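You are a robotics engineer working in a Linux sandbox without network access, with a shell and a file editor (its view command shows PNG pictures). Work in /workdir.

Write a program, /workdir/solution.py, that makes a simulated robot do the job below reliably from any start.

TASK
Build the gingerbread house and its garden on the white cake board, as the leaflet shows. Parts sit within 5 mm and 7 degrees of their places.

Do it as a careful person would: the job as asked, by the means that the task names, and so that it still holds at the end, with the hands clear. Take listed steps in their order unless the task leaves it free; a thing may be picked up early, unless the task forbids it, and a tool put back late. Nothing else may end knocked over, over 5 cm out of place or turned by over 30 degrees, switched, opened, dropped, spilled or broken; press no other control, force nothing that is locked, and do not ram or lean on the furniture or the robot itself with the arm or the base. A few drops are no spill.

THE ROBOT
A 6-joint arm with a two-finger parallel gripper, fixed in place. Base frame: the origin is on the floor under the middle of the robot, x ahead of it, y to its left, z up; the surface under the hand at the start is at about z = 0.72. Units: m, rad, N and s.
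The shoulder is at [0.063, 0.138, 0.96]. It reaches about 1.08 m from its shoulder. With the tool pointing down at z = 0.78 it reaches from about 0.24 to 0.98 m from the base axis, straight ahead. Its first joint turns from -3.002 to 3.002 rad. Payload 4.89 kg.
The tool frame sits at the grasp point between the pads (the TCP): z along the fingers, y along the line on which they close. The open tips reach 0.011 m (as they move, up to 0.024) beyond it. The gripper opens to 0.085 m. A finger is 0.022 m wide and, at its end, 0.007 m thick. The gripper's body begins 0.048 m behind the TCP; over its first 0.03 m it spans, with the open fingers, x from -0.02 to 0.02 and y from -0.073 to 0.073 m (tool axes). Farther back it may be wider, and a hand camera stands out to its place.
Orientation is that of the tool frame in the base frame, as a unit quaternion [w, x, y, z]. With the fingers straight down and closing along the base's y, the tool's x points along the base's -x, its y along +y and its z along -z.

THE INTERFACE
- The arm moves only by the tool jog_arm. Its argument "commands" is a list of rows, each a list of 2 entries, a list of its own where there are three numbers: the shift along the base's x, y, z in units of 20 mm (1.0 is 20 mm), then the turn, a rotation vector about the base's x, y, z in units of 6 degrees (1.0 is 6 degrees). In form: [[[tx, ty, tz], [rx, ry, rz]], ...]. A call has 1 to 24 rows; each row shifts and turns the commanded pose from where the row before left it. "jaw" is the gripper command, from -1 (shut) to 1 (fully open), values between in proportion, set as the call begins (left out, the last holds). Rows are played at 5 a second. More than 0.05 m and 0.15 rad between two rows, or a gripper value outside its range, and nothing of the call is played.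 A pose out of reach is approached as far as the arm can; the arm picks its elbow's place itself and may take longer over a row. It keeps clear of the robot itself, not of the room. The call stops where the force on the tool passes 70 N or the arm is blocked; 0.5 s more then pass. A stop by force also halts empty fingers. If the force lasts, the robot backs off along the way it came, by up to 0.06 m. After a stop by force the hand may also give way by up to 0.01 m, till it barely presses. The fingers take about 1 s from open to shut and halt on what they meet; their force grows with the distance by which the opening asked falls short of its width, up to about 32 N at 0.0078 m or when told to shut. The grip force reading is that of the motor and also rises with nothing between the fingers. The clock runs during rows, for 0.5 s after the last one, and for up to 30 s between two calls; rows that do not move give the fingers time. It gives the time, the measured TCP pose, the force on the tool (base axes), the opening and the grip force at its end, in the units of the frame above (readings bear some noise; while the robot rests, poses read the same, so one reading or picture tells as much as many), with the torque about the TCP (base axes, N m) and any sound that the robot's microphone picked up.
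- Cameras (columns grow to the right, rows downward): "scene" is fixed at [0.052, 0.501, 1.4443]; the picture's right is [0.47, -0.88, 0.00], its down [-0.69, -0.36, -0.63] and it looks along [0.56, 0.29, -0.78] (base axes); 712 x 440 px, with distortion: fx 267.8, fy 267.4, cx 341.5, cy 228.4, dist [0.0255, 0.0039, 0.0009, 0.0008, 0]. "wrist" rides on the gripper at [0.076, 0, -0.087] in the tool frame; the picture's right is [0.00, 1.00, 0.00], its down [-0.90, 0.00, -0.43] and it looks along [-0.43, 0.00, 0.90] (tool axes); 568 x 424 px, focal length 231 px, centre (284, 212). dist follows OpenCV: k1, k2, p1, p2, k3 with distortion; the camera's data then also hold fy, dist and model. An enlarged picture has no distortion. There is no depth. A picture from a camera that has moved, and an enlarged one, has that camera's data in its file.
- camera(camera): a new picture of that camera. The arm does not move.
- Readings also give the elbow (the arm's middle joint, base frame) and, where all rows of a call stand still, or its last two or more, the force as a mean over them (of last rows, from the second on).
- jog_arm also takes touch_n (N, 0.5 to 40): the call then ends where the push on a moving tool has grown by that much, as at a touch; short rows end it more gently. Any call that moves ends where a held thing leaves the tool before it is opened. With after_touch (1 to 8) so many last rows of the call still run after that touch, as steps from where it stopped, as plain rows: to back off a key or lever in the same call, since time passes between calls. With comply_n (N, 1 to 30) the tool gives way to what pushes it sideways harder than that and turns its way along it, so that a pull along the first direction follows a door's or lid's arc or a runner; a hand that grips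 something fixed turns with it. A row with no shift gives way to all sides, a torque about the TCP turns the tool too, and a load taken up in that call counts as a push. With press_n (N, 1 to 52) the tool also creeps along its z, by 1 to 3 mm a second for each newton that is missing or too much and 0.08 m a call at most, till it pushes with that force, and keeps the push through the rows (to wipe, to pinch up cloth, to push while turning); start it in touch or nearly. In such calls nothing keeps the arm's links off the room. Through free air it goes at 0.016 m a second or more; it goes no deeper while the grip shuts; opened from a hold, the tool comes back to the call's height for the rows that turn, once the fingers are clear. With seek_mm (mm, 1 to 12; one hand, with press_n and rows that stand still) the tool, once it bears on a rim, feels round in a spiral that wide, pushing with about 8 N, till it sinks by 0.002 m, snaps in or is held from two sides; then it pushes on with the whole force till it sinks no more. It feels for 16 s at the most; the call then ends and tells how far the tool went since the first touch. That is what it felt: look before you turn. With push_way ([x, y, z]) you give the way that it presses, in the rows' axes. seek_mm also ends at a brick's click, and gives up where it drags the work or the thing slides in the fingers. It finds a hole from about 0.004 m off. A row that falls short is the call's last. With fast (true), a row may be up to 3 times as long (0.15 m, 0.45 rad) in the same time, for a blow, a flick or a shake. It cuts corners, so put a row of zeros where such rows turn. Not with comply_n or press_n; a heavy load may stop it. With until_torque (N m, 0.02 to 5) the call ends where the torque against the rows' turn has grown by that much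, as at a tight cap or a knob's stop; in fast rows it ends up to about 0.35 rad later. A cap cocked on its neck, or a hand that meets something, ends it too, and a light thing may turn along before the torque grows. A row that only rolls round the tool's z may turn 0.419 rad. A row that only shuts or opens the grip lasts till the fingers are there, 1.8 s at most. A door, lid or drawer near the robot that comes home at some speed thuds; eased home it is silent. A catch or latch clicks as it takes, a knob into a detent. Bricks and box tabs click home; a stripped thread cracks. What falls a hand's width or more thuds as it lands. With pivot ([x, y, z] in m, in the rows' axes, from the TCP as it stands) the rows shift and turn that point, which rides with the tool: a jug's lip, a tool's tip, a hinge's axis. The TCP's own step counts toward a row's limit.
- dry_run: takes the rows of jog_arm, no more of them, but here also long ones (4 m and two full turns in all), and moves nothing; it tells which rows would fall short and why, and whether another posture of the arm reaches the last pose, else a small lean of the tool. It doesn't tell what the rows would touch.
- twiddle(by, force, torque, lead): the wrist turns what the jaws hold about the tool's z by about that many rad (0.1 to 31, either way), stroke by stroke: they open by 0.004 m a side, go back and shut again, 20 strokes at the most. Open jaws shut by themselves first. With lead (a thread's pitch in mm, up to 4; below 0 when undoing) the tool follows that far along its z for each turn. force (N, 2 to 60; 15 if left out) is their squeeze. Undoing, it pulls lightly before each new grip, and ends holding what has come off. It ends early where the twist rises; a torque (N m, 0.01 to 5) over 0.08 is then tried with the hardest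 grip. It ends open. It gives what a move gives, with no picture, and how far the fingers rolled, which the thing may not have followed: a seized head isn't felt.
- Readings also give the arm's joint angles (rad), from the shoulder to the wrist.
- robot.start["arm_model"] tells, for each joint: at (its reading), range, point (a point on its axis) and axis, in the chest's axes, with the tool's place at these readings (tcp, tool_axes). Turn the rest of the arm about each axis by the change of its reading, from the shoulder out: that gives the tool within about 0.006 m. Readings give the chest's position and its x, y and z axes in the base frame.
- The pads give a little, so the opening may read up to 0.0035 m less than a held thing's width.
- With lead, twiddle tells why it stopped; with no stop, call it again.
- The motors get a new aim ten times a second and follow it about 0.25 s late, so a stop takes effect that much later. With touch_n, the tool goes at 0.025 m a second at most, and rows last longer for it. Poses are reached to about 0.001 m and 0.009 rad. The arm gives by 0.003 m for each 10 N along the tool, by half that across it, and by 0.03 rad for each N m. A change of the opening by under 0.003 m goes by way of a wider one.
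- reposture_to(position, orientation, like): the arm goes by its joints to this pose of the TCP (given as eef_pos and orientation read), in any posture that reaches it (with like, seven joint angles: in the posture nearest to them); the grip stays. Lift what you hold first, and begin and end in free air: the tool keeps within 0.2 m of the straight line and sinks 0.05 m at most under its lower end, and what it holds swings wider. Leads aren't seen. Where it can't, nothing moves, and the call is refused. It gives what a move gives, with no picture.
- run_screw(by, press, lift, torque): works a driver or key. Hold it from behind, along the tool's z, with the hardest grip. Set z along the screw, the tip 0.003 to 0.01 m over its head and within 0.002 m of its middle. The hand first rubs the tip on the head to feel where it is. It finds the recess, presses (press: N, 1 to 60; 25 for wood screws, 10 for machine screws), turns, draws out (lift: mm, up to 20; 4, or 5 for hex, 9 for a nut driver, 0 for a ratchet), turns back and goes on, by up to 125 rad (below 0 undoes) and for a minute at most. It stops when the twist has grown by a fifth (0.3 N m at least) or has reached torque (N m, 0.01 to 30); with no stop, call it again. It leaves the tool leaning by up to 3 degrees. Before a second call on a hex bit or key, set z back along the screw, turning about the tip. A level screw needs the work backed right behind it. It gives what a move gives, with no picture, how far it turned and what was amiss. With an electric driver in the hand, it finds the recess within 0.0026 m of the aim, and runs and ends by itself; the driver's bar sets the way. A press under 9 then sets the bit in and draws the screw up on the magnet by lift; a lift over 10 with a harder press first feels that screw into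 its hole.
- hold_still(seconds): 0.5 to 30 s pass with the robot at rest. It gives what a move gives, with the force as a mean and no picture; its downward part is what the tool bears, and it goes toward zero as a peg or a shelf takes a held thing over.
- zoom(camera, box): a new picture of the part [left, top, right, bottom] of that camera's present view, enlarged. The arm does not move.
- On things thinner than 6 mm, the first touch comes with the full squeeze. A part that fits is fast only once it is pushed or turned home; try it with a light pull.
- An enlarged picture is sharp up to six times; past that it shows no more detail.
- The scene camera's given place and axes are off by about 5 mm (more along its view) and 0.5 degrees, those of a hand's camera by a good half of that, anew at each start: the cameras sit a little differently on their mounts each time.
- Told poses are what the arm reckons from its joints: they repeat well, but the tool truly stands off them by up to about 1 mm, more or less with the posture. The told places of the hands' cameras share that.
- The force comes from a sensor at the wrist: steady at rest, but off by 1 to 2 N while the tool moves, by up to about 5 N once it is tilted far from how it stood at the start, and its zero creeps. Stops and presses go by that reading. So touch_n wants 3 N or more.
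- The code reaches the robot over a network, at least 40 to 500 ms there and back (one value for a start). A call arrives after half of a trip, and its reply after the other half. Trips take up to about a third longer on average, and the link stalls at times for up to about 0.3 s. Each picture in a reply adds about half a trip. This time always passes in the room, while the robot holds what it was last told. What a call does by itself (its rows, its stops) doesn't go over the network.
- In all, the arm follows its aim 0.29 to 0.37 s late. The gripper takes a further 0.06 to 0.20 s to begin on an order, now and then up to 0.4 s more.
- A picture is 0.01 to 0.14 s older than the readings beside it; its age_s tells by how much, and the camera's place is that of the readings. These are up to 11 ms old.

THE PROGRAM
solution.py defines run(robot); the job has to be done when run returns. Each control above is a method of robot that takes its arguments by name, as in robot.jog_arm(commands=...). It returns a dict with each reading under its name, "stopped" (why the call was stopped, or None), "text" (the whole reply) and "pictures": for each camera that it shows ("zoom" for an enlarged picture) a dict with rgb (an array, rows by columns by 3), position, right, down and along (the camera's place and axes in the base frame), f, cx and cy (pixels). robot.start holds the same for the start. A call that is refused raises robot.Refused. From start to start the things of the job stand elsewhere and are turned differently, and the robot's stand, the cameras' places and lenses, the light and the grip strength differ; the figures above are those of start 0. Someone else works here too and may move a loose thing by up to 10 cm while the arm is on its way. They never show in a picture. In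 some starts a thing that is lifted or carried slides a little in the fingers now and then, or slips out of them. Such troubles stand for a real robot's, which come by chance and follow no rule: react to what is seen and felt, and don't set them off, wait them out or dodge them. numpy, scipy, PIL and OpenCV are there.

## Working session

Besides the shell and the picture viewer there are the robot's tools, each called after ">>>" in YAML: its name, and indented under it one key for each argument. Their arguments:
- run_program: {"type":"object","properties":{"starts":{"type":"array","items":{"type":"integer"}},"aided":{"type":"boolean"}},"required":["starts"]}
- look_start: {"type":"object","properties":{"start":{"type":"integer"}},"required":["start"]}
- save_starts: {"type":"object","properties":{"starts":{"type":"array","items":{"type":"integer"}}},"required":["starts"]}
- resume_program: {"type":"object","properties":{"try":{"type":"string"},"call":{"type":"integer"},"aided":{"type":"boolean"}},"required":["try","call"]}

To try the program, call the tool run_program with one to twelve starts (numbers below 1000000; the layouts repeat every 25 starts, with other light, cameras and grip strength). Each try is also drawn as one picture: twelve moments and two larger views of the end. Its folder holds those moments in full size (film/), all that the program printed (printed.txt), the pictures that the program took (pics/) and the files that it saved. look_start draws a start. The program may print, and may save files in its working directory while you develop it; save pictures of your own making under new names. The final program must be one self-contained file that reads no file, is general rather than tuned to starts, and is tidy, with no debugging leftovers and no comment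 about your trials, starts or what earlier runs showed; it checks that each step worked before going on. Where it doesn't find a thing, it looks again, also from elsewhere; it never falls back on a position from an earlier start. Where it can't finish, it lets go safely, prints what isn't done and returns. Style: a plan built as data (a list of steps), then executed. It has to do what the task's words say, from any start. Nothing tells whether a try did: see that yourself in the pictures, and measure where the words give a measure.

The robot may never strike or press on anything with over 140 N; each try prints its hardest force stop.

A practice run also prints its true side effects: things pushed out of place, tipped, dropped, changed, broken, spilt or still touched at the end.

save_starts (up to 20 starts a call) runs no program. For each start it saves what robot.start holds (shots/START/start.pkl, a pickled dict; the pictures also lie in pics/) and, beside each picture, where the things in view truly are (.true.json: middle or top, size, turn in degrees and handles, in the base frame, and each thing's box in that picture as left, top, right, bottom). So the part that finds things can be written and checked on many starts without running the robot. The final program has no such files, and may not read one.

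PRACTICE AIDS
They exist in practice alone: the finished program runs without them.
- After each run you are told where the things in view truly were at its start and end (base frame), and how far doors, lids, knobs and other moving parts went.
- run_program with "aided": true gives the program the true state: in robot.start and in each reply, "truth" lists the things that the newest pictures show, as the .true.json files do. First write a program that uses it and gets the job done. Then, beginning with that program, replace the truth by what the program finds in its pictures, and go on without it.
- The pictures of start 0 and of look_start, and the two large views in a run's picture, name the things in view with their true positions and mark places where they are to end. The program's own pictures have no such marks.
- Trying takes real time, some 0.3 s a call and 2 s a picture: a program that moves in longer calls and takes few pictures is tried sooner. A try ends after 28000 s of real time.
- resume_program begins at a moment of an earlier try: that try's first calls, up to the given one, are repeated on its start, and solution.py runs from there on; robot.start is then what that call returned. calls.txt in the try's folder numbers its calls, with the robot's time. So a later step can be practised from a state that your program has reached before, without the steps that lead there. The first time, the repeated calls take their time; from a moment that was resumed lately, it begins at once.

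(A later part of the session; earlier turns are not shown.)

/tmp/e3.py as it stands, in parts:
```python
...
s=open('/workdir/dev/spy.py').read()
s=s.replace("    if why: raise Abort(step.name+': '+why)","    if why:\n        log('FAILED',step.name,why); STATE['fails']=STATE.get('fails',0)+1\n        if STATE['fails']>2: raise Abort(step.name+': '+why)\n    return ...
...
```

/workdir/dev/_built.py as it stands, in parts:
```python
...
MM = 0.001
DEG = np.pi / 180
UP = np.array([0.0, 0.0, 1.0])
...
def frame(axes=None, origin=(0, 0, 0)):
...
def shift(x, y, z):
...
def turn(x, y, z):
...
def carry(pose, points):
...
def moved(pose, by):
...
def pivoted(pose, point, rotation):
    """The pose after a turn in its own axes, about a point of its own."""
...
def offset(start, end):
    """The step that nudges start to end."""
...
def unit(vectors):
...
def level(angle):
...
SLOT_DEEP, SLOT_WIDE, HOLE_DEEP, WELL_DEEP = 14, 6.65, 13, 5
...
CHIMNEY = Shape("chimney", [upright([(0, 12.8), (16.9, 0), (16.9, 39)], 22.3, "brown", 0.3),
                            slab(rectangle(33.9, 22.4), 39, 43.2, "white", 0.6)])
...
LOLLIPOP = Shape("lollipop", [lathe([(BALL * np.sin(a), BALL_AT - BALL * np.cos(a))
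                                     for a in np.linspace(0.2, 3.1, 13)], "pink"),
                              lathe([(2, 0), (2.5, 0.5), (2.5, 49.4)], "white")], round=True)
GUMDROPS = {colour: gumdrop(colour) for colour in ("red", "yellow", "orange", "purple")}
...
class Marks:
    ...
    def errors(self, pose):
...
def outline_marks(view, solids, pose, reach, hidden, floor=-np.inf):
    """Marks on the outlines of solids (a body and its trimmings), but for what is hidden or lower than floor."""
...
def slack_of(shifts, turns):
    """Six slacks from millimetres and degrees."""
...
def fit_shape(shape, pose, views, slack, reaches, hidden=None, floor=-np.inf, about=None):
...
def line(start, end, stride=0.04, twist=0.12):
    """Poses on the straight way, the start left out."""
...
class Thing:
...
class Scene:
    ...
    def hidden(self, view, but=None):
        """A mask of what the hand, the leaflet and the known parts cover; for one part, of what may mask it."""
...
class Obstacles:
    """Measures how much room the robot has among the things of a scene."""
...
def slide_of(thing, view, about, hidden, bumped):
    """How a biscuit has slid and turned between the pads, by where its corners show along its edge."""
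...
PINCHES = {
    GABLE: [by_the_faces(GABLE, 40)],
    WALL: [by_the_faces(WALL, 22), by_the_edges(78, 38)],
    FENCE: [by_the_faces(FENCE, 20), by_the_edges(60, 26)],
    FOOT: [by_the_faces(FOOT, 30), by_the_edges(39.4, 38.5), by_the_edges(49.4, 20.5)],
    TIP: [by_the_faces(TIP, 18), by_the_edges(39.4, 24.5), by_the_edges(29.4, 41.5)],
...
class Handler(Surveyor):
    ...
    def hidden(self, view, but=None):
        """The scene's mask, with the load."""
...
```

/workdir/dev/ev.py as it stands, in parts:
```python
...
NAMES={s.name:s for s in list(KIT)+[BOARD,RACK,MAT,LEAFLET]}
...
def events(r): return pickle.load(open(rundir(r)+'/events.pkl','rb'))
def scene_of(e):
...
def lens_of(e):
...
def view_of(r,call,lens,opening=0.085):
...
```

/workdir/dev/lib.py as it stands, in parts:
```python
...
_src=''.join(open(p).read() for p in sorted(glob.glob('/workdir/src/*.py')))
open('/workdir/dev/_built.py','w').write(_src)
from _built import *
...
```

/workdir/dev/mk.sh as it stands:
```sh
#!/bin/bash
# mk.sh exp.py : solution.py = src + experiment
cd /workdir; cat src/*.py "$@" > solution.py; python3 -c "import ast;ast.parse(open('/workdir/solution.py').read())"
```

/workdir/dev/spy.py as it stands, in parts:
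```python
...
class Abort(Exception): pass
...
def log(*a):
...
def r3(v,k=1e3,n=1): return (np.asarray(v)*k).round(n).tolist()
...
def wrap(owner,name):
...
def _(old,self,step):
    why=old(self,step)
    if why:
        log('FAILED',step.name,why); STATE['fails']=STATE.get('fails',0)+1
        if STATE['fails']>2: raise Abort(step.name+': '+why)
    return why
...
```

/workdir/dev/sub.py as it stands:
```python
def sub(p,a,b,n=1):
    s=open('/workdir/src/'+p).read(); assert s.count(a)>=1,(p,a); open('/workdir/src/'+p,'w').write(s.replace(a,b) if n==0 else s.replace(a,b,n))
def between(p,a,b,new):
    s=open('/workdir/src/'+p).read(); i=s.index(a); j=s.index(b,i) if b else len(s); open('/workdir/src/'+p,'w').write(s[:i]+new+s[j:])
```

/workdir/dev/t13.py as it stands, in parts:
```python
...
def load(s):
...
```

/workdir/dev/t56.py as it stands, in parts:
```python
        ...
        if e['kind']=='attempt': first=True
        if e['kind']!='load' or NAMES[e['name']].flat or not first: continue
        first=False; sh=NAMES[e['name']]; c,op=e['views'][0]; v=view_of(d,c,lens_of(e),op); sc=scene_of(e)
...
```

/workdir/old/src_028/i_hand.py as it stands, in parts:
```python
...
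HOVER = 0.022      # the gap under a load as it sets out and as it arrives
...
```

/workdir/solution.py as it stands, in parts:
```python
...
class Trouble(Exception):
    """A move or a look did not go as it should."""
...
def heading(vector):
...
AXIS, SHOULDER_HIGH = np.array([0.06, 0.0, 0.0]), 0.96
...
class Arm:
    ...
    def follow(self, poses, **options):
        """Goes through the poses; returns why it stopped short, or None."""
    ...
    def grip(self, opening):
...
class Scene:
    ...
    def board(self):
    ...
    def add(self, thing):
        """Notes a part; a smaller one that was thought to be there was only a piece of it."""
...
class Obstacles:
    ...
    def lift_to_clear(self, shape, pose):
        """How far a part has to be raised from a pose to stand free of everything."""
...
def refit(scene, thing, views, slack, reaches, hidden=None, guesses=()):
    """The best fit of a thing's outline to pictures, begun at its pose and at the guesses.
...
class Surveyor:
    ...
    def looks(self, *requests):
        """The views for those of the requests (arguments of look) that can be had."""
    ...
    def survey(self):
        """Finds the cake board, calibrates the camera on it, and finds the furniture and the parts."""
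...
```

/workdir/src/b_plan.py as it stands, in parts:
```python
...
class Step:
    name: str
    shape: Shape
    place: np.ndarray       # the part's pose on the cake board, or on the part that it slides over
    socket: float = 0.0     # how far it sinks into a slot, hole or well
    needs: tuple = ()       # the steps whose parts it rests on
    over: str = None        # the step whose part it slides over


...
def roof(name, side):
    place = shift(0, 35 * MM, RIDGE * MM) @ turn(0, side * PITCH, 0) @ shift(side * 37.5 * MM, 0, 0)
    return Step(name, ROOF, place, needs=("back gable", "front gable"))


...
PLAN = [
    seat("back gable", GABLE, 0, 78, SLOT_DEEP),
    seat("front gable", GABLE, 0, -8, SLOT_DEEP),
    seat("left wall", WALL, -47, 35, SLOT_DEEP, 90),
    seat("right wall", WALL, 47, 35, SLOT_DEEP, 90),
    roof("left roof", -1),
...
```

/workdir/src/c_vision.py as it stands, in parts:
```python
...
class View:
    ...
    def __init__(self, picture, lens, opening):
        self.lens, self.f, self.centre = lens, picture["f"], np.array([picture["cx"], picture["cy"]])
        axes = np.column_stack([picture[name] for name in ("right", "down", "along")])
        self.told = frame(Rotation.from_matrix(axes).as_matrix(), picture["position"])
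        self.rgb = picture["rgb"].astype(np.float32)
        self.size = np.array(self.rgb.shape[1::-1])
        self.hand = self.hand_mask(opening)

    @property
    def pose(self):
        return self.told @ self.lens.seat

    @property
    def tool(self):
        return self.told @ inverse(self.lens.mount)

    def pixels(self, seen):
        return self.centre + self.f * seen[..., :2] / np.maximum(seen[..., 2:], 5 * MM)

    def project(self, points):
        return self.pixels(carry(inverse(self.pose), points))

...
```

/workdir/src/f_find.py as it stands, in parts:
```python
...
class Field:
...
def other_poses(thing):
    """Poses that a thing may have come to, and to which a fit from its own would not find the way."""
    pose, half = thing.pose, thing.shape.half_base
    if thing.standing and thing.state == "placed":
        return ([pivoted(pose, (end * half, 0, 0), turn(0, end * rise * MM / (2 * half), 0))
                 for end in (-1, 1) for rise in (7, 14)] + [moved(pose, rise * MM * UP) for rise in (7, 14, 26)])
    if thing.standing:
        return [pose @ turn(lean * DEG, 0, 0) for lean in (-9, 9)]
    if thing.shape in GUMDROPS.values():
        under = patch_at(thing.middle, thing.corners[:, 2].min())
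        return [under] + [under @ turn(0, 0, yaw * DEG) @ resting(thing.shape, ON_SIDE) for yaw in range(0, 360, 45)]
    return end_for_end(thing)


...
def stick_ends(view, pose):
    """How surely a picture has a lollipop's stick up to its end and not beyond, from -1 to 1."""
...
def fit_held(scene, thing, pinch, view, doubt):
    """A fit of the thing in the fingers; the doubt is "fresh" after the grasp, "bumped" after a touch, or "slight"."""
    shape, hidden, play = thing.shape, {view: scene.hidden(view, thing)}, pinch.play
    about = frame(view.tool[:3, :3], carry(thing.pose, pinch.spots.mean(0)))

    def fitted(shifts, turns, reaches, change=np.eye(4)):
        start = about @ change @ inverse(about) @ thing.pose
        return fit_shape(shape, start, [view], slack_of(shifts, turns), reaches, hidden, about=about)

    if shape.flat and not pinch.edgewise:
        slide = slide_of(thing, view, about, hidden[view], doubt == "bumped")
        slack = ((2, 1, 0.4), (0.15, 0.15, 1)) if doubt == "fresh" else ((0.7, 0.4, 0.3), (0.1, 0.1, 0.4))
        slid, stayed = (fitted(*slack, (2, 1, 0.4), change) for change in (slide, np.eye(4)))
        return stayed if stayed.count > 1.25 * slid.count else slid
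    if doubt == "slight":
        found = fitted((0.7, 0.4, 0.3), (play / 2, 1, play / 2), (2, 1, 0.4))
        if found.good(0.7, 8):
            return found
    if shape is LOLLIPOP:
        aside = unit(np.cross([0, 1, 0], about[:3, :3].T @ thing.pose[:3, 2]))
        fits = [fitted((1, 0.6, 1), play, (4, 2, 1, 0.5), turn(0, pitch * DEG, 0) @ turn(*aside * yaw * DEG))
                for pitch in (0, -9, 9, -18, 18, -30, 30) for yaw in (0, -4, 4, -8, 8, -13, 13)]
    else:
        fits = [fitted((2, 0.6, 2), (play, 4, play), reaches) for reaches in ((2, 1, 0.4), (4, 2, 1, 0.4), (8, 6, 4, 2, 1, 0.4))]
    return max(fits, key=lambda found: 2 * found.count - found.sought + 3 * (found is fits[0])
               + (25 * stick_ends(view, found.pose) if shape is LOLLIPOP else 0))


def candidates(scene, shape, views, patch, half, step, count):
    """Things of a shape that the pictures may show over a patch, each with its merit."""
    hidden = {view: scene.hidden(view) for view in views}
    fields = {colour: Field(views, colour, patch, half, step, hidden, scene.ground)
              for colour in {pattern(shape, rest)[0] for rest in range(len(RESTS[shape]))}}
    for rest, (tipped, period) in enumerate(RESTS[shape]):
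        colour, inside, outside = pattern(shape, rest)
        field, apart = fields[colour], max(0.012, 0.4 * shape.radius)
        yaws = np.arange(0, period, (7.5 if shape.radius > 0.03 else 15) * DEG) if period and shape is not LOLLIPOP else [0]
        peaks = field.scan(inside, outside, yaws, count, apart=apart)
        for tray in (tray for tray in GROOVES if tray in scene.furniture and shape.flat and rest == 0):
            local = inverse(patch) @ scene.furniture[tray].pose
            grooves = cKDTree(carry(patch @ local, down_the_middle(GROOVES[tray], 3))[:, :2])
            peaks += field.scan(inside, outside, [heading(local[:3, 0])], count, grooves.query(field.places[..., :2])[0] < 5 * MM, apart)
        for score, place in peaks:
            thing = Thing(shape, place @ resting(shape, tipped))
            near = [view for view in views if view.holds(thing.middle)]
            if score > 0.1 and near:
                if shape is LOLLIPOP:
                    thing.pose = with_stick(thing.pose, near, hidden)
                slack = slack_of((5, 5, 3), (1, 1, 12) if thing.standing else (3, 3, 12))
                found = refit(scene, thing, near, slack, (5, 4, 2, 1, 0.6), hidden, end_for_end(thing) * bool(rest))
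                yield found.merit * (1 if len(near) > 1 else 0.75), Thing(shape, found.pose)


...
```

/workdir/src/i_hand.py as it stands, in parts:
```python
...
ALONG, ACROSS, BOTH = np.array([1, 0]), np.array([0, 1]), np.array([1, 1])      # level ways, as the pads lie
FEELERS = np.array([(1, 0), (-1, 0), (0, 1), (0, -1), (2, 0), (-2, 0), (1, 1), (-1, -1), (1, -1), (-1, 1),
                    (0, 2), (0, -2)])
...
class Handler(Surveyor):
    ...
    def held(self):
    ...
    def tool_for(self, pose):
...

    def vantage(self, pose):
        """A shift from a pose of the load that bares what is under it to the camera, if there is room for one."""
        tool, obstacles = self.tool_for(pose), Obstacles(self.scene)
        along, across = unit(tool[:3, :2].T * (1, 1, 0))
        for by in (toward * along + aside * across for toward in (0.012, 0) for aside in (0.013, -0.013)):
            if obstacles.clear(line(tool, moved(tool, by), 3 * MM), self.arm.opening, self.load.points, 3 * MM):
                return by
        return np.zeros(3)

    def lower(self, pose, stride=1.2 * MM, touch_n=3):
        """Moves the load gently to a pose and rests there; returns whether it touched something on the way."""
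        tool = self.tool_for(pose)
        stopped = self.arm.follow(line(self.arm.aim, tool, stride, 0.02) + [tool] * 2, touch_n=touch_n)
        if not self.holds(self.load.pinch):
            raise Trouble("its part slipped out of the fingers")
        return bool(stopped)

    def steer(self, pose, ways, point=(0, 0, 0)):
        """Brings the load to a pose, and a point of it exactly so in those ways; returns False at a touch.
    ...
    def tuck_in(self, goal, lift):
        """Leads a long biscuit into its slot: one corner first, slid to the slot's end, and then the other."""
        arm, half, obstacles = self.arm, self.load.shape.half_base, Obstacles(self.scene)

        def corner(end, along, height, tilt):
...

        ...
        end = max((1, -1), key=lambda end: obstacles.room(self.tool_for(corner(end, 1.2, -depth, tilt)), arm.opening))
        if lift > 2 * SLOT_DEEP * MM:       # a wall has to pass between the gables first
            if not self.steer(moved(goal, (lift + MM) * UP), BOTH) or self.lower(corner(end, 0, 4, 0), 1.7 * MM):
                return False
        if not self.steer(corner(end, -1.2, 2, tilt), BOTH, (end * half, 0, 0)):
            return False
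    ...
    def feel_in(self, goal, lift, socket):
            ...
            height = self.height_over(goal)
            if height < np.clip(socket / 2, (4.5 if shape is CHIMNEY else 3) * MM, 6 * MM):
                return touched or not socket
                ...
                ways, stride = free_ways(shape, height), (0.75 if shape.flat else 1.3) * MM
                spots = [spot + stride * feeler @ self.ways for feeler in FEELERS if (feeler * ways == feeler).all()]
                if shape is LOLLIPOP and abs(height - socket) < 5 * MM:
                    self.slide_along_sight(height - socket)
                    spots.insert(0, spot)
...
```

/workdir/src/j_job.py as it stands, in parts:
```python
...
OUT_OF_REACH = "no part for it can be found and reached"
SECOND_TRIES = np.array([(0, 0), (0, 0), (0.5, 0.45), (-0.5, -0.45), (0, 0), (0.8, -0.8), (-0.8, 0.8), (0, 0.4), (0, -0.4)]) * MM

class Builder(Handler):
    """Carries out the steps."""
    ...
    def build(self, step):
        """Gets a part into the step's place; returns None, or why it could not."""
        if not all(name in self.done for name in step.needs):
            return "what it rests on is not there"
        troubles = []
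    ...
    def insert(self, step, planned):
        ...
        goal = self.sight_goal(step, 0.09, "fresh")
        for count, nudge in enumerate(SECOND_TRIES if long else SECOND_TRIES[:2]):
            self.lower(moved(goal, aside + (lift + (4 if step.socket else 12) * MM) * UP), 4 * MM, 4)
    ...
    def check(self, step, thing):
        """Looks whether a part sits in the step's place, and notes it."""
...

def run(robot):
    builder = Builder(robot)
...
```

View /workdir/pics/m1.png

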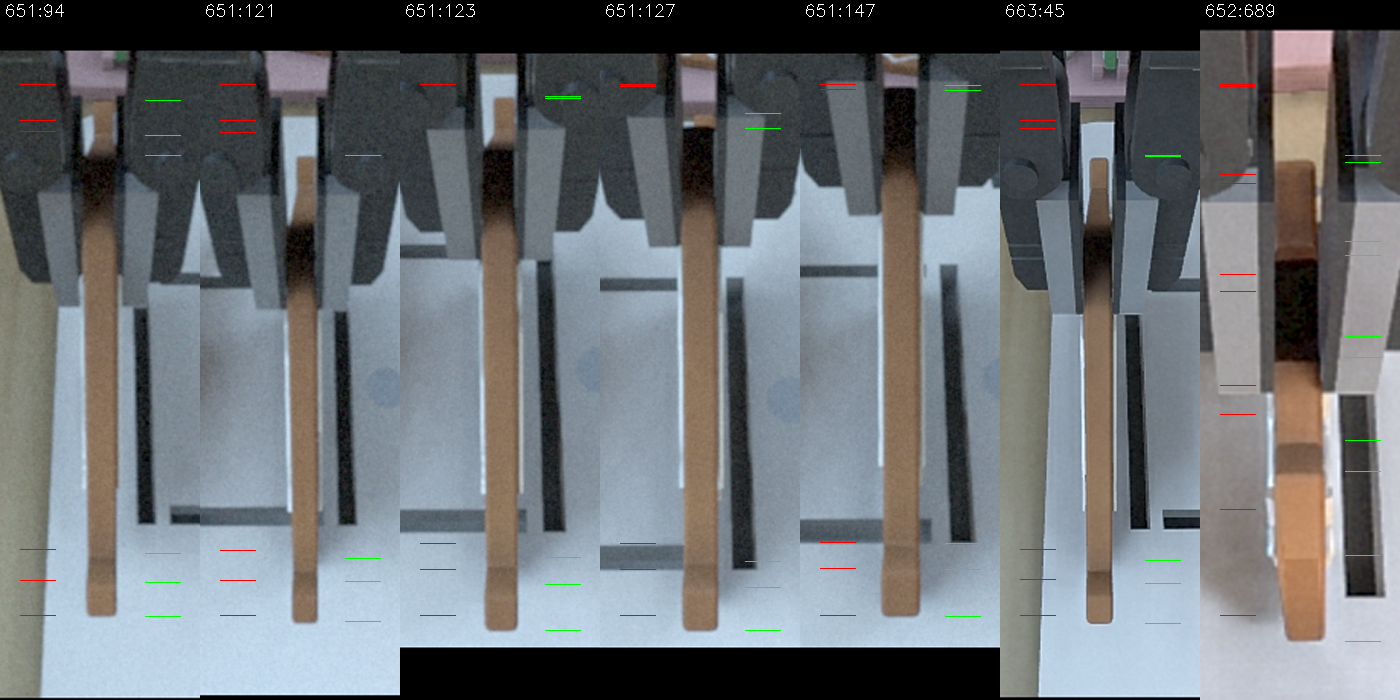

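View /workdir/pics/m.png

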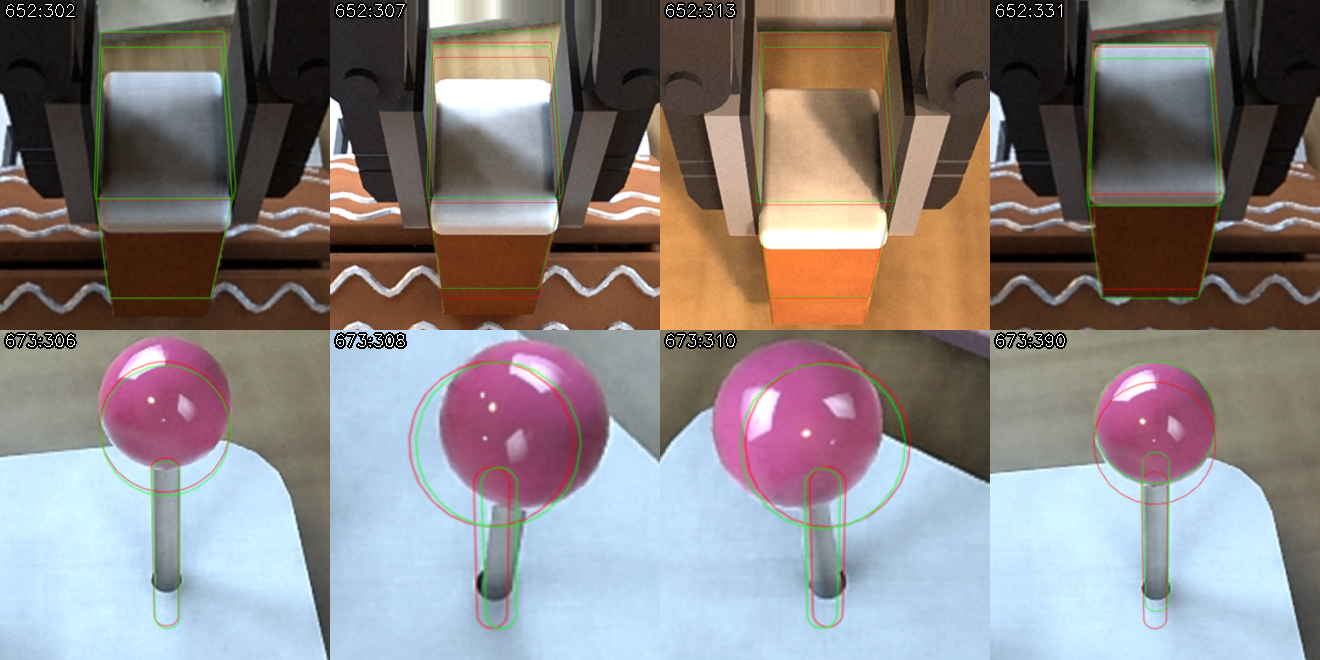

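```bash
cd /workdir/dev; cat > /tmp/e.py <<'E'
from sub import *
between('i_hand.py','    def vantage(self, pose):','    def lower(self','''    def vantage(self, pose):
        """A shift from a pose of the load that bares what is under it to the camera, if there is room for one."""
        tool, obstacles = self.tool_for(pose), Obstacles(self.scene)
        along, across = unit(tool[:3, :2].T * (1, 1, 0))

        def room(by):
            way = line(moved(tool, by / 2), moved(tool, by), 3 * MM) + line(moved(tool, by), moved(tool, by + HOVER * UP), 3 * MM)
            return min(9 * MM, *(obstacles.room(step, self.arm.opening, carry(self.load.pose, self.load.shape.cloud)) for step in way))

        best = max((toward * along + aside * across for toward in (0.012, 0) for aside in (0.013, -0.013)), key=room)
        return best * (room(best) > 3.5 * MM)

''')
sub('i_hand.py','''        if lift > 2 * SLOT_DEEP * MM:       # a wall has to pass between the gables first
            if not self.steer(moved(goal, (lift + MM) * UP), BOTH) or self.lower(corner(end, 0, 4, 0), 1.7 * MM):
                return False
''','''        if lift > 2 * SLOT_DEEP * MM:       # a wall's shoulders are first led between the gables in the same way
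            top = lift / MM - SLOT_DEEP
            stages = [(-2.5, top - 4.5, 4), (0.5, top - 4.5, 4), (1.5, top - 5, 0), (0, top - 12, 0), (0, 4, 0)]
            if (not self.steer(corner(end, -2.5, top + 1, 4), BOTH, (end * half, 0, 0))
                    or any(self.lower(corner(end, *stage), 1.7 * MM) for stage in stages)):
                return False
''')
sub('i_hand.py','(4.5 if shape is CHIMNEY else 3) * MM, 6 * MM)','(4.5 if shape is CHIMNEY else 3) * MM, 10 * MM)')
sub('j_job.py','SECOND_TRIES = np.array([(0, 0), (0, 0), (0.5, 0.45), (-0.5, -0.45), (0, 0), (0.8, -0.8), (-0.8, 0.8), (0, 0.4), (0, -0.4)]) * MM',
 'TRIES = np.array([(0, 0), (0, 0), (0.5, 0.45), (-0.5, -0.45), (0, 0)]) * MM')
sub('j_job.py','SECOND_TRIES if long else SECOND_TRIES[:2]','TRIES if long else TRIES[:1 if load.shape.flat else 2]')
sub('f_find.py','''        fits = [fitted((2, 0.6, 2), (play, 4, play), reaches) for reaches in ((2, 1, 0.4), (4, 2, 1, 0.4), (8, 6, 4, 2, 1, 0.4))]
''','''        fits = [fitted((2, 0.6, 2), (play, 4, play), reaches, shift(*-sag * MM * about[2, :3]))
                for sag in (0, 4, 8, 12, 16) for reaches in ((2, 1, 0.4), (4, 2, 1, 0.4))]
''')
sub('f_find.py','''    if thing.shape in GUMDROPS.values():
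        under =''','''    if thing.shape is LOLLIPOP and thing.state == "placed":
        return [pivoted(pose, HOLE_DEEP / 2 * MM * UP, turn(*4.5 * DEG * level(way * DEG))) for way in range(0, 360, 60)]
    if thing.shape in GUMDROPS.values():
        under =''')
E
PYTHONPATH=. python3 /tmp/e.py; python3 t56.py 031 & python3 t56.py 032 > /tmp/o2; wait; cat /tmp/o2
```

```text
651 t0.6 585red d3.1 mv3.2 20/24
652 t0.6 302chi d11.1 mv11.1 29/29 | 331chi d3.2 mv3.5 25/25 | 552yel d0.0 mv0.3 12/21 | 622pur d3.8 mv3.8 14/15
654 t0.6 
662 t0.7 
663 t0.6 392red d3.0 mv3.3 20/23 | 445ora d2.7 mv3.1 23/23
665 t0.6 243lol d0.0 mv13.4 51/74
666 t0.6 
668 t0.5 236chi d8.8 mv8.0 56/78 | 545red d0.0 mv0.5 17/23 | 571yel d0.0 mv0.4 14/23 | 596ora d0.0 mv0.4 12/23 | 624pur d0.0 mv0.2 12/17
670 t0.6 
671 t0.5 202chi d3.2 mv3.0 26/26
673 t0.6 
674 t0.6 Traceback (most recent call last):
  File "/workdir/dev/t56.py", line 2, in <module>
    from ev import *
  File "/workdir/dev/ev.py", line 5, in <module>
    NAMES={s.name:s for s in list(KIT)+[BOARD,RACK,MAT,LEAFLET]}
                                  ^^^
NameError: name 'KIT' is not defined
```

```bash
cd /workdir/dev; sed -i "s#open('/workdir/dev/_built.py','w').write(_src)#if not os.path.exists('/workdir/dev/_built.py') or open('/workdir/dev/_built.py').read()!=_src:\n    open('/tmp/_b%d.py'%os.getpid(),'w').write(_src); import shutil; shutil.copy('/tmp/_b%d.py'%os.getpid(),'/workdir/dev/_b%d.tmp'%os.getpid()); os.replace('/workdir/dev/_b%d.tmp'%os.getpid(),'/workdir/dev/_built.py')#" lib.py; python3 t54.py -n 651:585 652:302 652:331 652:622 663:392 663:445 668:236 671:202; cat > t61.py <<'E'
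from ev import *
for a in sys.argv[1:]:
    r,c=a.split(':'); c=int(c); E=events(r)
    e=next(e for e in E if e['kind']=='load' and e['views'][0][0]==c); v=view_of(r,c,lens_of(e),e['views'][0][1]); sh=NAMES[e['name']]
    th=Thing(sh,e['prior']); pinch=PINCHES[sh][e['load'][1]]; sc=scene_of(e); hidden={v:sc.hidden(v,th)}
    about=frame(v.tool[:3,:3],carry(th.pose,pinch.spots.mean(0))); out=[]
    for sag in (0,4,8,12,16):
      for reaches in ((2,1,.4),(4,2,1,.4)):
        f=fit_shape(sh,moved(th.pose,-sag*MM*UP),[v],slack_of((2,.6,2),(pinch.play,4,pinch.play)),reaches,hidden,about=about)
        d=about[:3,:3].T@(carry(f.pose,pinch.spots.mean(0))-about[:3,3])*1e3
        out.append('%d/%d=%d(%.1f,%.1f)'%(f.count,f.sought,2*f.count-f.sought,d[0],d[2]))
    print(a,*out)
E
python3 t61.py 651:585 652:302 652:331 652:622 663:392 663:445 668:236 671:202 652:280 666:156 666:179 668:209
```

```text
651:585 [-0.2 -0.8  0. ]
652:302 [ 0. -2. -0.]
652:331 [-0.  -1.3  0. ]
652:622 [ 0.1 -0.3  0. ]
663:392 [-0.4 -0.8  0.1]
663:445 [-0.4 -0.3  0.1]
668:236 [ 0.1 -2.  -0.1]
671:202 [ 0. -1. -0.]
651:585 14/22=6(-0.2,0.0) 14/22=6(-0.2,0.0) 10/26=-6(0.9,4.2) 20/24=16(-1.5,2.7) 11/28=-6(1.0,7.6) 10/28=-8(0.8,7.5) 7/33=-19(1.7,11.7) 6/33=-21(1.7,11.7) 6/34=-22(2.5,15.6) 6/34=-22(2.5,15.6)
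652:302 17/26=8(-0.1,-0.0) 15/27=3(-0.5,-0.5) 17/27=7(-0.5,3.5) 17/25=9(-0.9,2.9) 26/28=24(1.0,8.8) 26/28=24(1.0,8.8) 29/29=29(-1.0,10.9) 29/29=29(-1.0,10.9) 23/30=16(0.5,16.2) 21/29=13(0.3,16.3)
652:331 19/25=13(-0.0,-0.5) 25/26=24(1.4,1.6) 25/25=25(-0.4,3.4) 25/25=25(-0.4,3.4) 11/26=-4(0.7,8.7) 24/24=24(-2.4,5.4) 20/28=12(0.2,12.3) 20/27=13(0.2,12.2) 13/28=-2(-0.5,15.8) 13/27=-1(-0.8,15.6)
652:622 7/15=-1(0.8,0.6) 7/15=-1(0.8,0.6) 14/15=13(-1.1,3.7) 14/15=13(-1.1,3.7) 5/16=-6(-1.5,7.8) 10/16=4(-2.9,6.8) 4/18=-10(-1.7,12.0) 9/18=0(-3.7,10.8) 5/19=-9(-2.5,15.8) 5/18=-8(-2.6,15.8)
663:392 18/23=13(-0.2,0.1) 18/23=13(-0.2,0.1) 9/26=-8(0.9,4.1) 20/23=17(-1.5,2.8) 11/28=-6(1.1,7.7) 6/26=-14(0.4,7.2) 8/30=-14(1.8,11.7) 5/30=-20(2.1,11.8) 5/34=-24(2.7,15.7) 5/34=-24(2.7,15.7)
663:445 18/23=13(0.3,0.5) 18/23=13(0.3,0.5) 23/24=22(-1.0,2.9) 23/23=23(-1.0,2.9) 12/28=-4(1.8,8.1) 11/28=-6(1.8,8.1) 14/30=-2(1.5,11.5) 11/28=-6(0.7,11.0) 3/34=-28(2.7,15.7) 2/34=-30(2.8,15.8)
668:236 50/79=21(0.1,-0.9) 24/79=-31(-0.0,2.3) 47/78=16(-1.6,4.6) 51/78=24(-1.7,4.7) 19/82=-44(-0.0,8.2) 56/78=34(-2.9,6.5) 23/81=-35(-0.3,11.6) 23/81=-35(-0.4,11.7) 24/83=-35(-0.0,16.0) 26/83=-31(-0.1,16.0)
671:202 24/26=22(0.1,0.2) 24/26=22(0.1,0.2) 9/27=-9(1.1,5.1) 26/26=26(-1.8,2.0) 11/26=-4(-0.7,7.4) 11/26=-4(-0.7,7.4) 9/29=-11(0.8,12.8) 10/30=-10(0.8,12.7) 10/30=-10(-0.1,15.9) 9/30=-12(-0.2,15.8)
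652:280 40/126=-46(-0.1,2.2) 100/104=96(0.9,5.1) 100/103=97(0.9,5.2) 100/103=97(0.9,5.2) 63/103=23(2.8,5.9) 99/103=95(0.9,5.2) 46/106=-14(6.1,8.6) 59/109=9(5.9,7.1) 4/103=-95(6.0,15.2) 31/105=-43(6.4,13.4)
666:156 81/152=10(1.0,1.6) 134/151=117(0.7,3.6) 135/151=119(0.7,3.7) 134/151=117(0.7,3.7) 118/149=87(0.5,3.9) 134/150=118(0.6,3.8) 38/138=-62(-4.2,11.2) 65/143=-13(-1.2,9.6) 38/134=-58(-4.7,14.9) 69/137=1(-2.9,15.2)
666:179 44/110=-22(0.5,1.3) 97/109=85(-0.6,4.3) 96/108=84(-0.7,4.4) 96/108=84(-0.7,4.4) 64/105=23(-1.7,6.4) 96/108=84(-0.9,4.6) 41/100=-18(-3.9,10.6) 51/105=-3(-2.9,8.7) 29/96=-38(-5.6,14.7) 29/95=-37(-5.6,14.7)
668:209 17/115=-81(0.5,0.5) 91/112=70(-0.5,5.1) 99/112=86(-0.7,5.6) 99/112=86(-0.7,5.6) 101/111=91(-0.8,5.8) 101/111=91(-0.8,5.8) 37/105=-31(-3.2,10.5) 53/110=-4(-2.0,7.4) 25/102=-52(-5.2,14.4) 27/102=-48(-5.0,14.8)
```

View /workdir/pics/m.png

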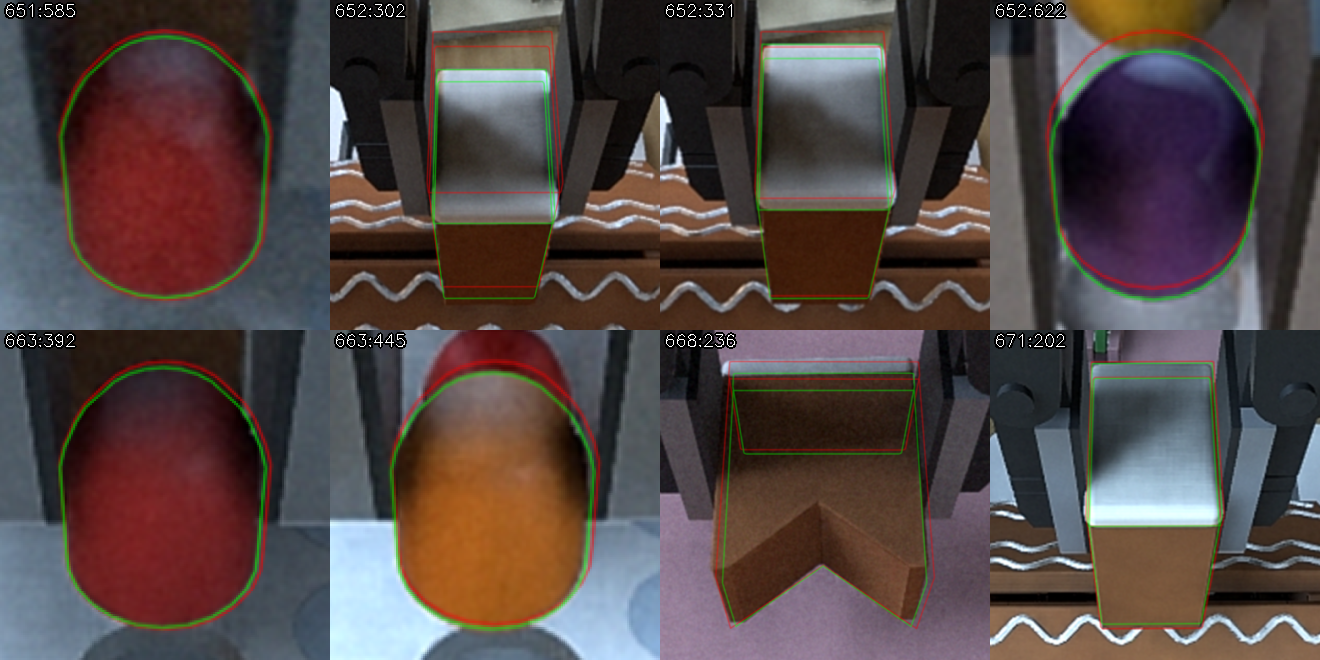

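```bash
cd /workdir/dev; cat > /tmp/e.py <<'E'
from sub import *
between('f_find.py','''    if shape is LOLLIPOP:
        aside = unit''','def candidates','''    if shape is LOLLIPOP:
        aside = unit(np.cross([0, 1, 0], about[:3, :3].T @ thing.pose[:3, 2]))
        fits = [fitted((1, 0.6, 1), play, (4, 2, 1, 0.5), turn(0, pitch * DEG, 0) @ turn(*aside * yaw * DEG))
                for pitch in (0, -9, 9, -18, 18, -30, 30) for yaw in (0, -4, 4, -8, 8, -13, 13)]
        return max(fits, key=lambda found: found.surplus + 25 * stick_ends(view, found.pose) + 3 * (found is fits[0]))
    stayed = [fitted((2, 0.6, 2), (play, 4, play), reaches) for reaches in ((2, 1, 0.4), (4, 2, 1, 0.4))]
    sagged = [fitted((0.3, 0.6, 2), (play, 4, play), (3, 1.5, 0.4), shift(*-sag * MM * about[2, :3])) for sag in range(3, 18, 2)]
    stayed, sagged = (max(fits, key=lambda found: found.surplus + 3 * (found is stayed[0])) for fits in (stayed, sagged))
    return sagged if sagged.surplus > stayed.surplus + 2 + 0.2 * stayed.sought else stayed


''')
sub('c_vision.py','''    @property
    def merit(self):''','''    @property
    def surplus(self):
        return 2 * self.count - self.sought

    @property
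    def merit(self):''')
E
PYTHONPATH=. python3 /tmp/e.py; python3 -c "import lib"; python3 t56.py 031 028 & python3 t56.py 032 > /tmp/o2; wait; cat /tmp/o2
```

```text
628 t0.6 241lol d51.8 mv17.5 66/74
630 t0.7 255lol d55.8 mv21.2 73/79
631 t0.6 205roo d0.0 mv0.3 108/147
632 t0.6 246lol d2.0 mv7.2 56/68 | 295lol d3.3 mv1.4 56/76
633 t0.6 253chi d1.1 mv0.7 52/76 | 302chi d5.8 mv8.2 28/37
634 t0.6 
635 t0.6 406red d0.1 mv0.8 16/25 | 432yel d0.0 mv0.3 17/24 | 481pur d0.1 mv0.3 15/28 | 499pur d1.2 mv1.2 8/28 | 528pur d0.0 mv0.2 13/18
636 t0.6 221chi d4.8 mv0.2 37/37 | 248chi d4.6 mv0.5 38/38 | 296lol d9.9 mv1.9 79/94
644 t0.6 
647 t0.6 
600 t0.6 223lol d1.8 mv1.0 61/77 | 262lol d0.0 mv1.1 55/78
603 t0.6 
608 t0.6 279chi d0.5 mv1.7 57/77 | 351chi d0.2 mv1.7 48/79 | 387chi d0.1 mv1.4 51/79 | 405chi d0.1 mv1.2 53/80 | 423chi d0.6 mv1.5 53/80 | 441chi d0.0 mv1.2 54/79 | 459chi d0.1 mv1.8 57/79 | 478lol d21.4 mv20.4 78/84 | 667red d0.1 mv0.6 16/22
609 t0.6 237lol d8.5 mv3.8 68/77 | 263lol d44.7 mv7.9 63/103
614 t0.8 241lol d45.6 mv8.9 60/70 | 280lol d6.2 mv28.5 145/146
617 t0.6 248lol d5.7 mv0.7 100/104
619 t0.7 234lol d17.5 mv17.6 119/124
622 t0.6 243lol d39.0 mv8.4 70/78 | 485red d0.0 mv0.5 15/24 | 512yel d0.0 mv1.0 17/23 | 537ora d0.5 mv0.5 12/18 | 562pur d0.0 mv0.7 12/17
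651 t0.6 585red d0.0 mv0.3 14/22
652 t0.6 302chi d10.1 mv10.1 28/29 | 552yel d0.0 mv0.3 12/21 | 622pur d2.9 mv2.9 15/15
654 t0.6 
662 t0.7 
663 t0.6 
665 t0.5 243lol d0.0 mv13.4 51/74
666 t0.6 
668 t0.6 236chi d0.0 mv1.0 50/79 | 545red d0.0 mv0.5 17/23 | 571yel d0.0 mv0.4 14/23 | 596ora d0.0 mv0.4 12/23 | 624pur d0.0 mv0.2 12/17
670 t0.6 
671 t0.6 
673 t0.6 
674 t0.6 
```

```bash
cd /workdir/dev; python3 t54.py -n 633:302 608:478 614:280 619:234; python3 st.py 031_start633 chimney -a; cat > t62.py <<'E'
"""slide_of with a wide range"""
from ev import *
import _built
for a in sys.argv[1:]:
    r,c=a.split(':'); c=int(c); E=events(r)
    e=next(e for e in E if e['kind']=='load' and e['views'][0][0]==c); v=view_of(r,c,lens_of(e),e['views'][0][1]); sh=NAMES[e['name']]
    th=Thing(sh,e['prior']); pinch=PINCHES[sh][e['load'][1]]; sc=scene_of(e); hidden=sc.hidden(v,th)
    about=frame(v.tool[:3,:3],carry(th.pose,pinch.spots.mean(0))); out=[]
    for X,A in ((3,12),(5,30)):
        _built.SLIDES=np.stack(np.meshgrid(np.arange(-X,X+.1,0.3)*MM,np.arange(-6,19,0.3)*MM,np.arange(-A,A+.1,0.3)*DEG),-1).reshape(-1,3).astype(np.float32)
        t=time.time(); s=offset(np.eye(4),slide_of(th,v,about,hidden,True)); out.append('(%.1f %.1f %.1f) %.1fs'%(s[0]*1e3,s[2]*1e3,s[4]/DEG,time.time()-t))
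    print(a,*out)
E
python3 t62.py 670:422 670:494 670:558 670:145 670:160 670:177 670:186 670:194 651:127 651:147
```

```text
633:302 [ 0.   1.6 -0.1]
608:478 [ -0.1 -18.9   0.2]
614:280 [ -2.  -25.7   9.3]
619:234 [  2.2 -14.8   6.8]
633 c223 chimney 10>10P L235(-1.1 -0.0 2.1|-0.1 2.3 0.1) @-1.0
633 c240 chimney 3>0P L253(0.9 -0.2 2.5|-0.1 4.0 -0.0)
633 c258 chimney L272(0.4 0.0 -0.4|-0.1 1.1 0.0) steerT X3.8 steerT X3.5 TR: its part would not go into its place PB @2.1
633 c288 chimney L302(2.2 0.0 1.7|-0.0 -1.5 0.0) @1.3 T 0.8/2.0
633 smooth 0 FAILED red gumdrop no part for it can be found and reached FAILED purple gumdrop no part for it can be found and reached END c780 t1523 real 1789
670:422 (-1.2 6.0 -1.5) 0.1s (-2.0 7.2 -0.6) 0.4s
670:494 (0.0 0.0 0.0) 0.0s (0.0 0.0 0.0) 0.2s
670:558 (-0.0 14.7 7.5) 0.0s (-0.2 15.0 7.8) 0.2s
670:145 (0.0 0.0 0.0) 0.0s (0.0 0.0 0.0) 0.1s
670:160 (0.0 0.0 0.0) 0.0s (0.0 0.0 0.0) 0.1s
670:177 (0.9 0.9 -2.7) 0.0s (1.3 0.3 -2.1) 0.1s
670:186 (0.3 8.4 -1.2) 0.0s (-0.2 -2.7 23.7) 0.1s
670:194 (1.5 -0.3 -3.3) 0.0s (1.6 -0.6 -3.3) 0.1s
651:127 (2.1 7.5 0.6) 0.0s (2.2 7.5 0.6) 0.1s
651:147 (0.0 0.0 0.0) 0.0s (0.0 0.0 0.0) 0.1s
```

View /workdir/pics/m.png

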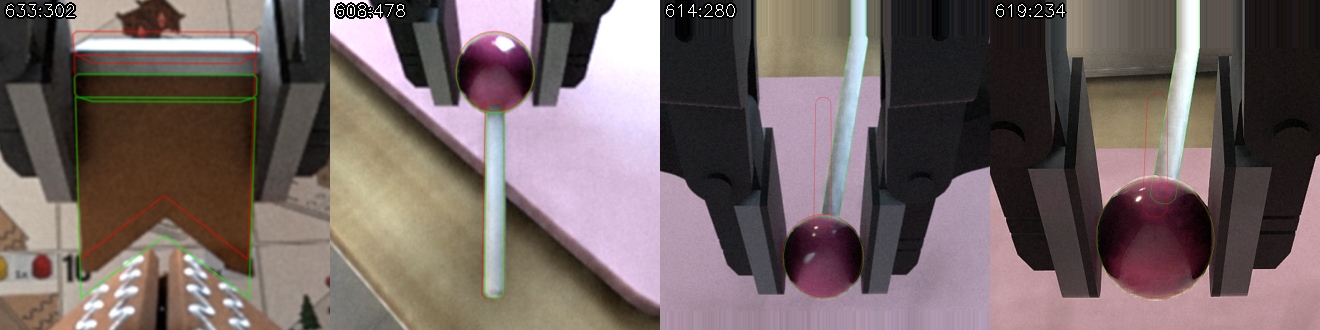

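```bash
cd /workdir/dev; cat > t61.py <<'E'
from ev import *
from _built import fill_of
for a in sys.argv[1:]:
    r,c=a.split(':'); c=int(c); E=events(r)
    e=next(e for e in E if e['kind']=='load' and e['views'][0][0]==c); v=view_of(r,c,lens_of(e),e['views'][0][1]); sh=NAMES[e['name']]
    th=Thing(sh,e['prior']); pinch=PINCHES[sh][e['load'][1]]; sc=scene_of(e); hidden={v:sc.hidden(v,th)}
    about=frame(v.tool[:3,:3],carry(th.pose,pinch.spots.mean(0))); out=[]
    for sag,sl,reaches in [(0,2,(2,1,.4)),(0,2,(4,2,1,.4))]+[(s,.3,(3,1.5,.4)) for s in range(3,14,2)]:
        f=fit_shape(sh,moved(th.pose,-sag*MM*UP),[v],slack_of((sl,.6,2),(pinch.play,4,pinch.play)),reaches,hidden,about=about)
        d=about[:3,:3].T@(carry(f.pose,pinch.spots.mean(0))-about[:3,3])*1e3
        ms=outline_marks(v,sh.solids,f.pose,2,hidden[v])
        out.append('\n  %d/%d=%d(%.1f,%.1f) %s'%(f.count,f.sought,2*f.count-f.sought,d[0],d[2],[(int(((m.weights>0)&(abs(m.errors(f.pose))<1.5)).sum()),len(m.weights)) for m in ms]))
    print(a,*out)
E
python3 t61.py 633:302 633:272; python3 ev.py 633 302
```

```text
633:302 
  26/51=1(1.2,0.7) [(12, 32), (16, 19)] 
  26/51=1(1.2,0.7) [(12, 32), (16, 19)] 
  31/51=11(2.3,2.0) [(16, 34), (17, 17)] 
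  33/52=14(3.9,0.9) [(19, 34), (18, 18)] 
  25/36=14(5.4,5.1) [(11, 19), (17, 17)] 
  28/37=19(7.0,3.9) [(12, 20), (17, 17)] 
  16/34=-2(8.6,6.3) [(14, 18), (6, 15)] 
  15/32=-2(10.1,8.0) [(11, 17), (12, 30)]
633:272 
  36/41=31(0.4,-0.4) [(23, 26), (15, 15)] 
  36/41=31(0.4,-0.4) [(23, 26), (15, 15)] 
  19/41=-3(2.8,2.1) [(8, 28), (13, 13)] 
  24/43=5(4.7,0.3) [(11, 30), (13, 13)] 
  17/45=-11(6.6,1.6) [(12, 32), (5, 13)] 
  17/47=-13(8.5,2.8) [(12, 34), (6, 13)] 
  13/48=-22(10.4,3.2) [(11, 36), (3, 12)] 
  10/47=-27(12.2,4.0) [(12, 37), (1, 11)]
```

View /workdir/pics/m.png

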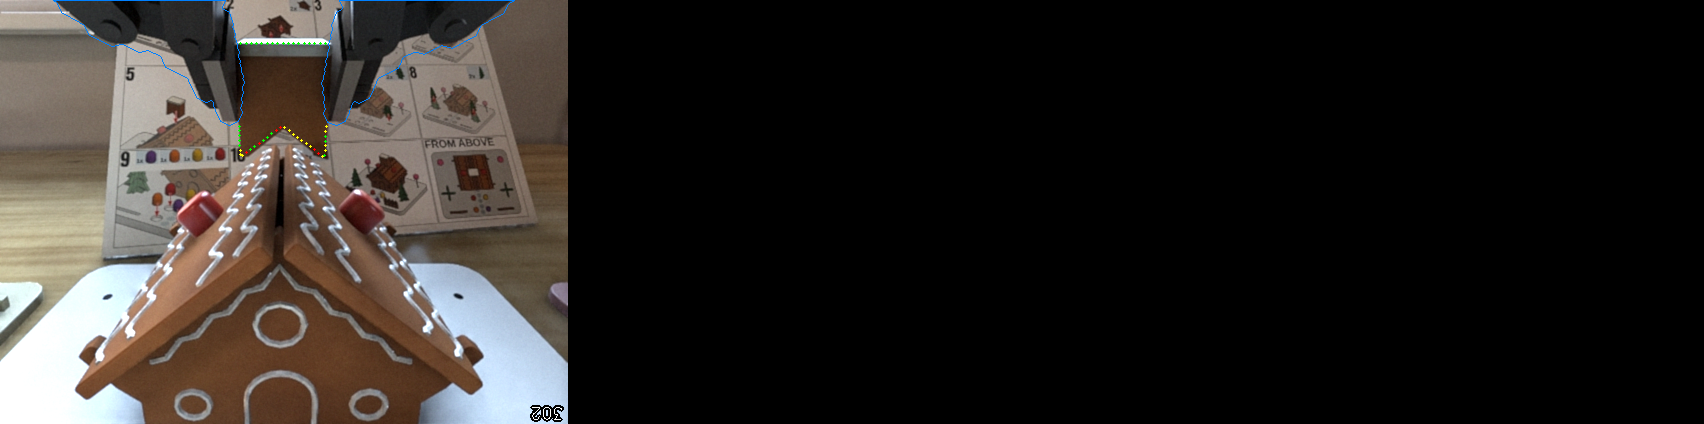

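```bash
cd /workdir/dev; cat > /tmp/e.py <<'E'
from sub import *
sub('f_find.py','''    stayed, sagged = (max(fits, key=lambda found: found.surplus + 3 * (found is stayed[0])) for fits in (stayed, sagged))
    return sagged if sagged.surplus > stayed.surplus + 2 + 0.2 * stayed.sought else stayed
''','''    stayed, sagged = (max(fits, key=lambda found: found.count + 2 * (found is fits[0])) for fits in (stayed, sagged))
    return sagged if sagged.count > stayed.count + 1 + 0.12 * stayed.sought and sagged.share > stayed.share else stayed
''')
sub('f_find.py','found.surplus + 25','2 * found.count - found.sought + 25')
sub('c_vision.py','''    @property
    def surplus(self):
        return 2 * self.count - self.sought

''','')
E
PYTHONPATH=. python3 /tmp/e.py; python3 -c "import lib"; sed -i "s/or not first: continue/or not first or e['name']=='lollipop': continue/" t56.py; python3 t56.py 031 028 & python3 t56.py 032 > /tmp/o2; wait; cat /tmp/o2
```

```text
628 t0.1 
630 t0.1 
631 t0.1 205roo d0.0 mv0.3 108/147
632 t0.1 
633 t0.1 253chi d1.1 mv0.7 52/76 | 302chi d1.7 mv1.3 26/51
634 t0.1 
635 t0.1 406red d0.1 mv0.8 16/25 | 432yel d0.0 mv0.3 17/24 | 481pur d0.1 mv0.3 15/28 | 499pur d1.2 mv1.2 8/28 | 528pur d0.0 mv0.2 13/18
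636 t0.1 221chi d4.8 mv0.2 37/37 | 248chi d4.6 mv0.5 38/38
644 t0.1 
647 t0.1 
600 t0.1 
603 t0.1 
608 t0.1 279chi d0.5 mv1.7 57/77 | 351chi d0.2 mv1.7 48/79 | 387chi d0.1 mv1.4 51/79 | 405chi d0.1 mv1.2 53/80 | 423chi d0.6 mv1.5 53/80 | 441chi d0.1 mv1.3 52/79 | 459chi d0.1 mv1.8 57/79 | 667red d0.1 mv0.6 16/22
609 t0.1 
614 t0.1 
617 t0.1 
619 t0.1 
622 t0.1 485red d0.0 mv0.5 15/24 | 512yel d0.0 mv1.0 17/23 | 537ora d0.5 mv0.5 12/18 | 562pur d0.0 mv0.7 12/17
651 t0.1 585red d0.0 mv0.3 14/22
652 t0.1 302chi d10.1 mv10.1 28/29 | 552yel d0.0 mv0.3 12/21 | 622pur d2.9 mv2.9 15/15
654 t0.1 
662 t0.1 
663 t0.1 
665 t0.1 
666 t0.1 
668 t0.1 236chi d0.0 mv1.0 50/79 | 545red d0.1 mv0.5 15/23 | 571yel d0.0 mv0.4 14/23 | 596ora d0.0 mv0.4 12/23 | 624pur d0.0 mv0.2 12/17
670 t0.1 
671 t0.1 
673 t0.1 
674 t0.1 
```

```bash
cd /workdir/dev; cat > /tmp/e.py <<'E'
from sub import *
sub('i_hand.py','''                spots = [spot + stride * feeler @ self.ways for feeler in FEELERS if (feeler * ways == feeler).all()]
''','''                spots = [spot + stride * feeler @ self.ways for feeler in FEELERS if (feeler * ways == feeler).all()]
                spots = spots[:4] if height < socket - 3 * MM else spots        # half in: it is tilted, and touches tilt it more
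''')
sub('b_plan.py','needs=("back gable", "front gable"))','needs=("back gable", "front gable", "left wall", "right wall"))')
sub('b_plan.py','# the steps whose parts it rests on','# the steps whose parts it rests on or covers')
sub('j_job.py','"what it rests on is not there"','"what goes under it is not there"')
between('j_job.py','def run(robot):',None,'''    def look_over(self):
        """Looks round the work, from the top down; a part that no longer shows in its place is checked anew."""
        middle = self.scene.board[:3, 3] + 0.03 * UP
        views = self.looks(*[(middle, 0.18, 0.36, heading(middle - AXIS) + aside * DEG, 55 * DEG) for aside in (40, -40)])
        for step in reversed(PLAN):
            if step.name in self.done and not any(step.name in other.needs for other in PLAN if other.name in self.done):
                found = refit(self.scene, self.done[step.name], views, slack_of(1.5, 1.5), (3, 1.5))
                if found.sought > 15 and found.fill < 0.6:
                    with suppress(Trouble):
                        self.check(step, self.done[step.name])


def run(robot):
    builder, faults = Builder(robot), {}
    try:
        builder.survey()
    except Trouble as trouble:
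        print(f"Nothing is built: {trouble}.")
        return
    for _ in range(2):
        if len(builder.done) < len(PLAN):
            faults = {step: builder.build(step) for step in PLAN if step.name not in builder.done}
            builder.look_over()
    for step in PLAN:
        if step.name not in builder.done:
            print(f"Not done: {step.name} ({faults.get(step) or 'its part has not stayed in place'}).")
    if len(builder.done) == len(PLAN):
        print("The house and its garden are built.")
''')
sub('j_job.py','''        return False


    def look_over''','''        return False

    def look_over''')
E
PYTHONPATH=. python3 /tmp/e.py; cat > drop.py <<'E'

PLAN[:] = [s for s in PLAN if s.name in ("left wall", "left tree foot", "left tree tip", "right fence", "right tree foot")]
DROPPED=set()
@wrap(Builder,'insert')
def _(old,self,step,planned):
    if step not in DROPPED:
        DROPPED.add(step); rng=np.random.default_rng(int(abs(self.scene.board[0,3])*1e5)+len(DROPPED))
        lift=Obstacles(self.scene).lift_to_clear(self.load.shape,planned)
        route=Obstacles(self.scene).route(self.arm.aim,self.tool_for(moved(planned,(lift+HOVER)*UP)),self.arm.opening,self.load.room)
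        k=int(len(route)*rng.uniform(0.3,0.8)); self.arm.follow(route[:k]); log('   DROP at',r3(self.held.middle,1e3,0)); self.arm.grip(0.012); self.arm.follow([self.arm.aim]*3); self.arm.grip(0.00455)
        raise Trouble('dropped')
    return old(self,step,planned)
@wrap(Builder,'look_over')
def _(old,self):
    log('LOOKOVER'); old(self); raise Abort('one pass')
E
cat >> spy.py <<'E'
@wrap(Builder,'look_over')
def _(old,self):
    log('LOOK OVER c%d'%STATE['calls']); return old(self)
E
cd ..; dev/mk.sh dev/spy.py dev/drop.py; sed -i "s/if STATE\['fails'\]>2:/if STATE['fails']>20:/" solution.py
```

```text
(no output)
```

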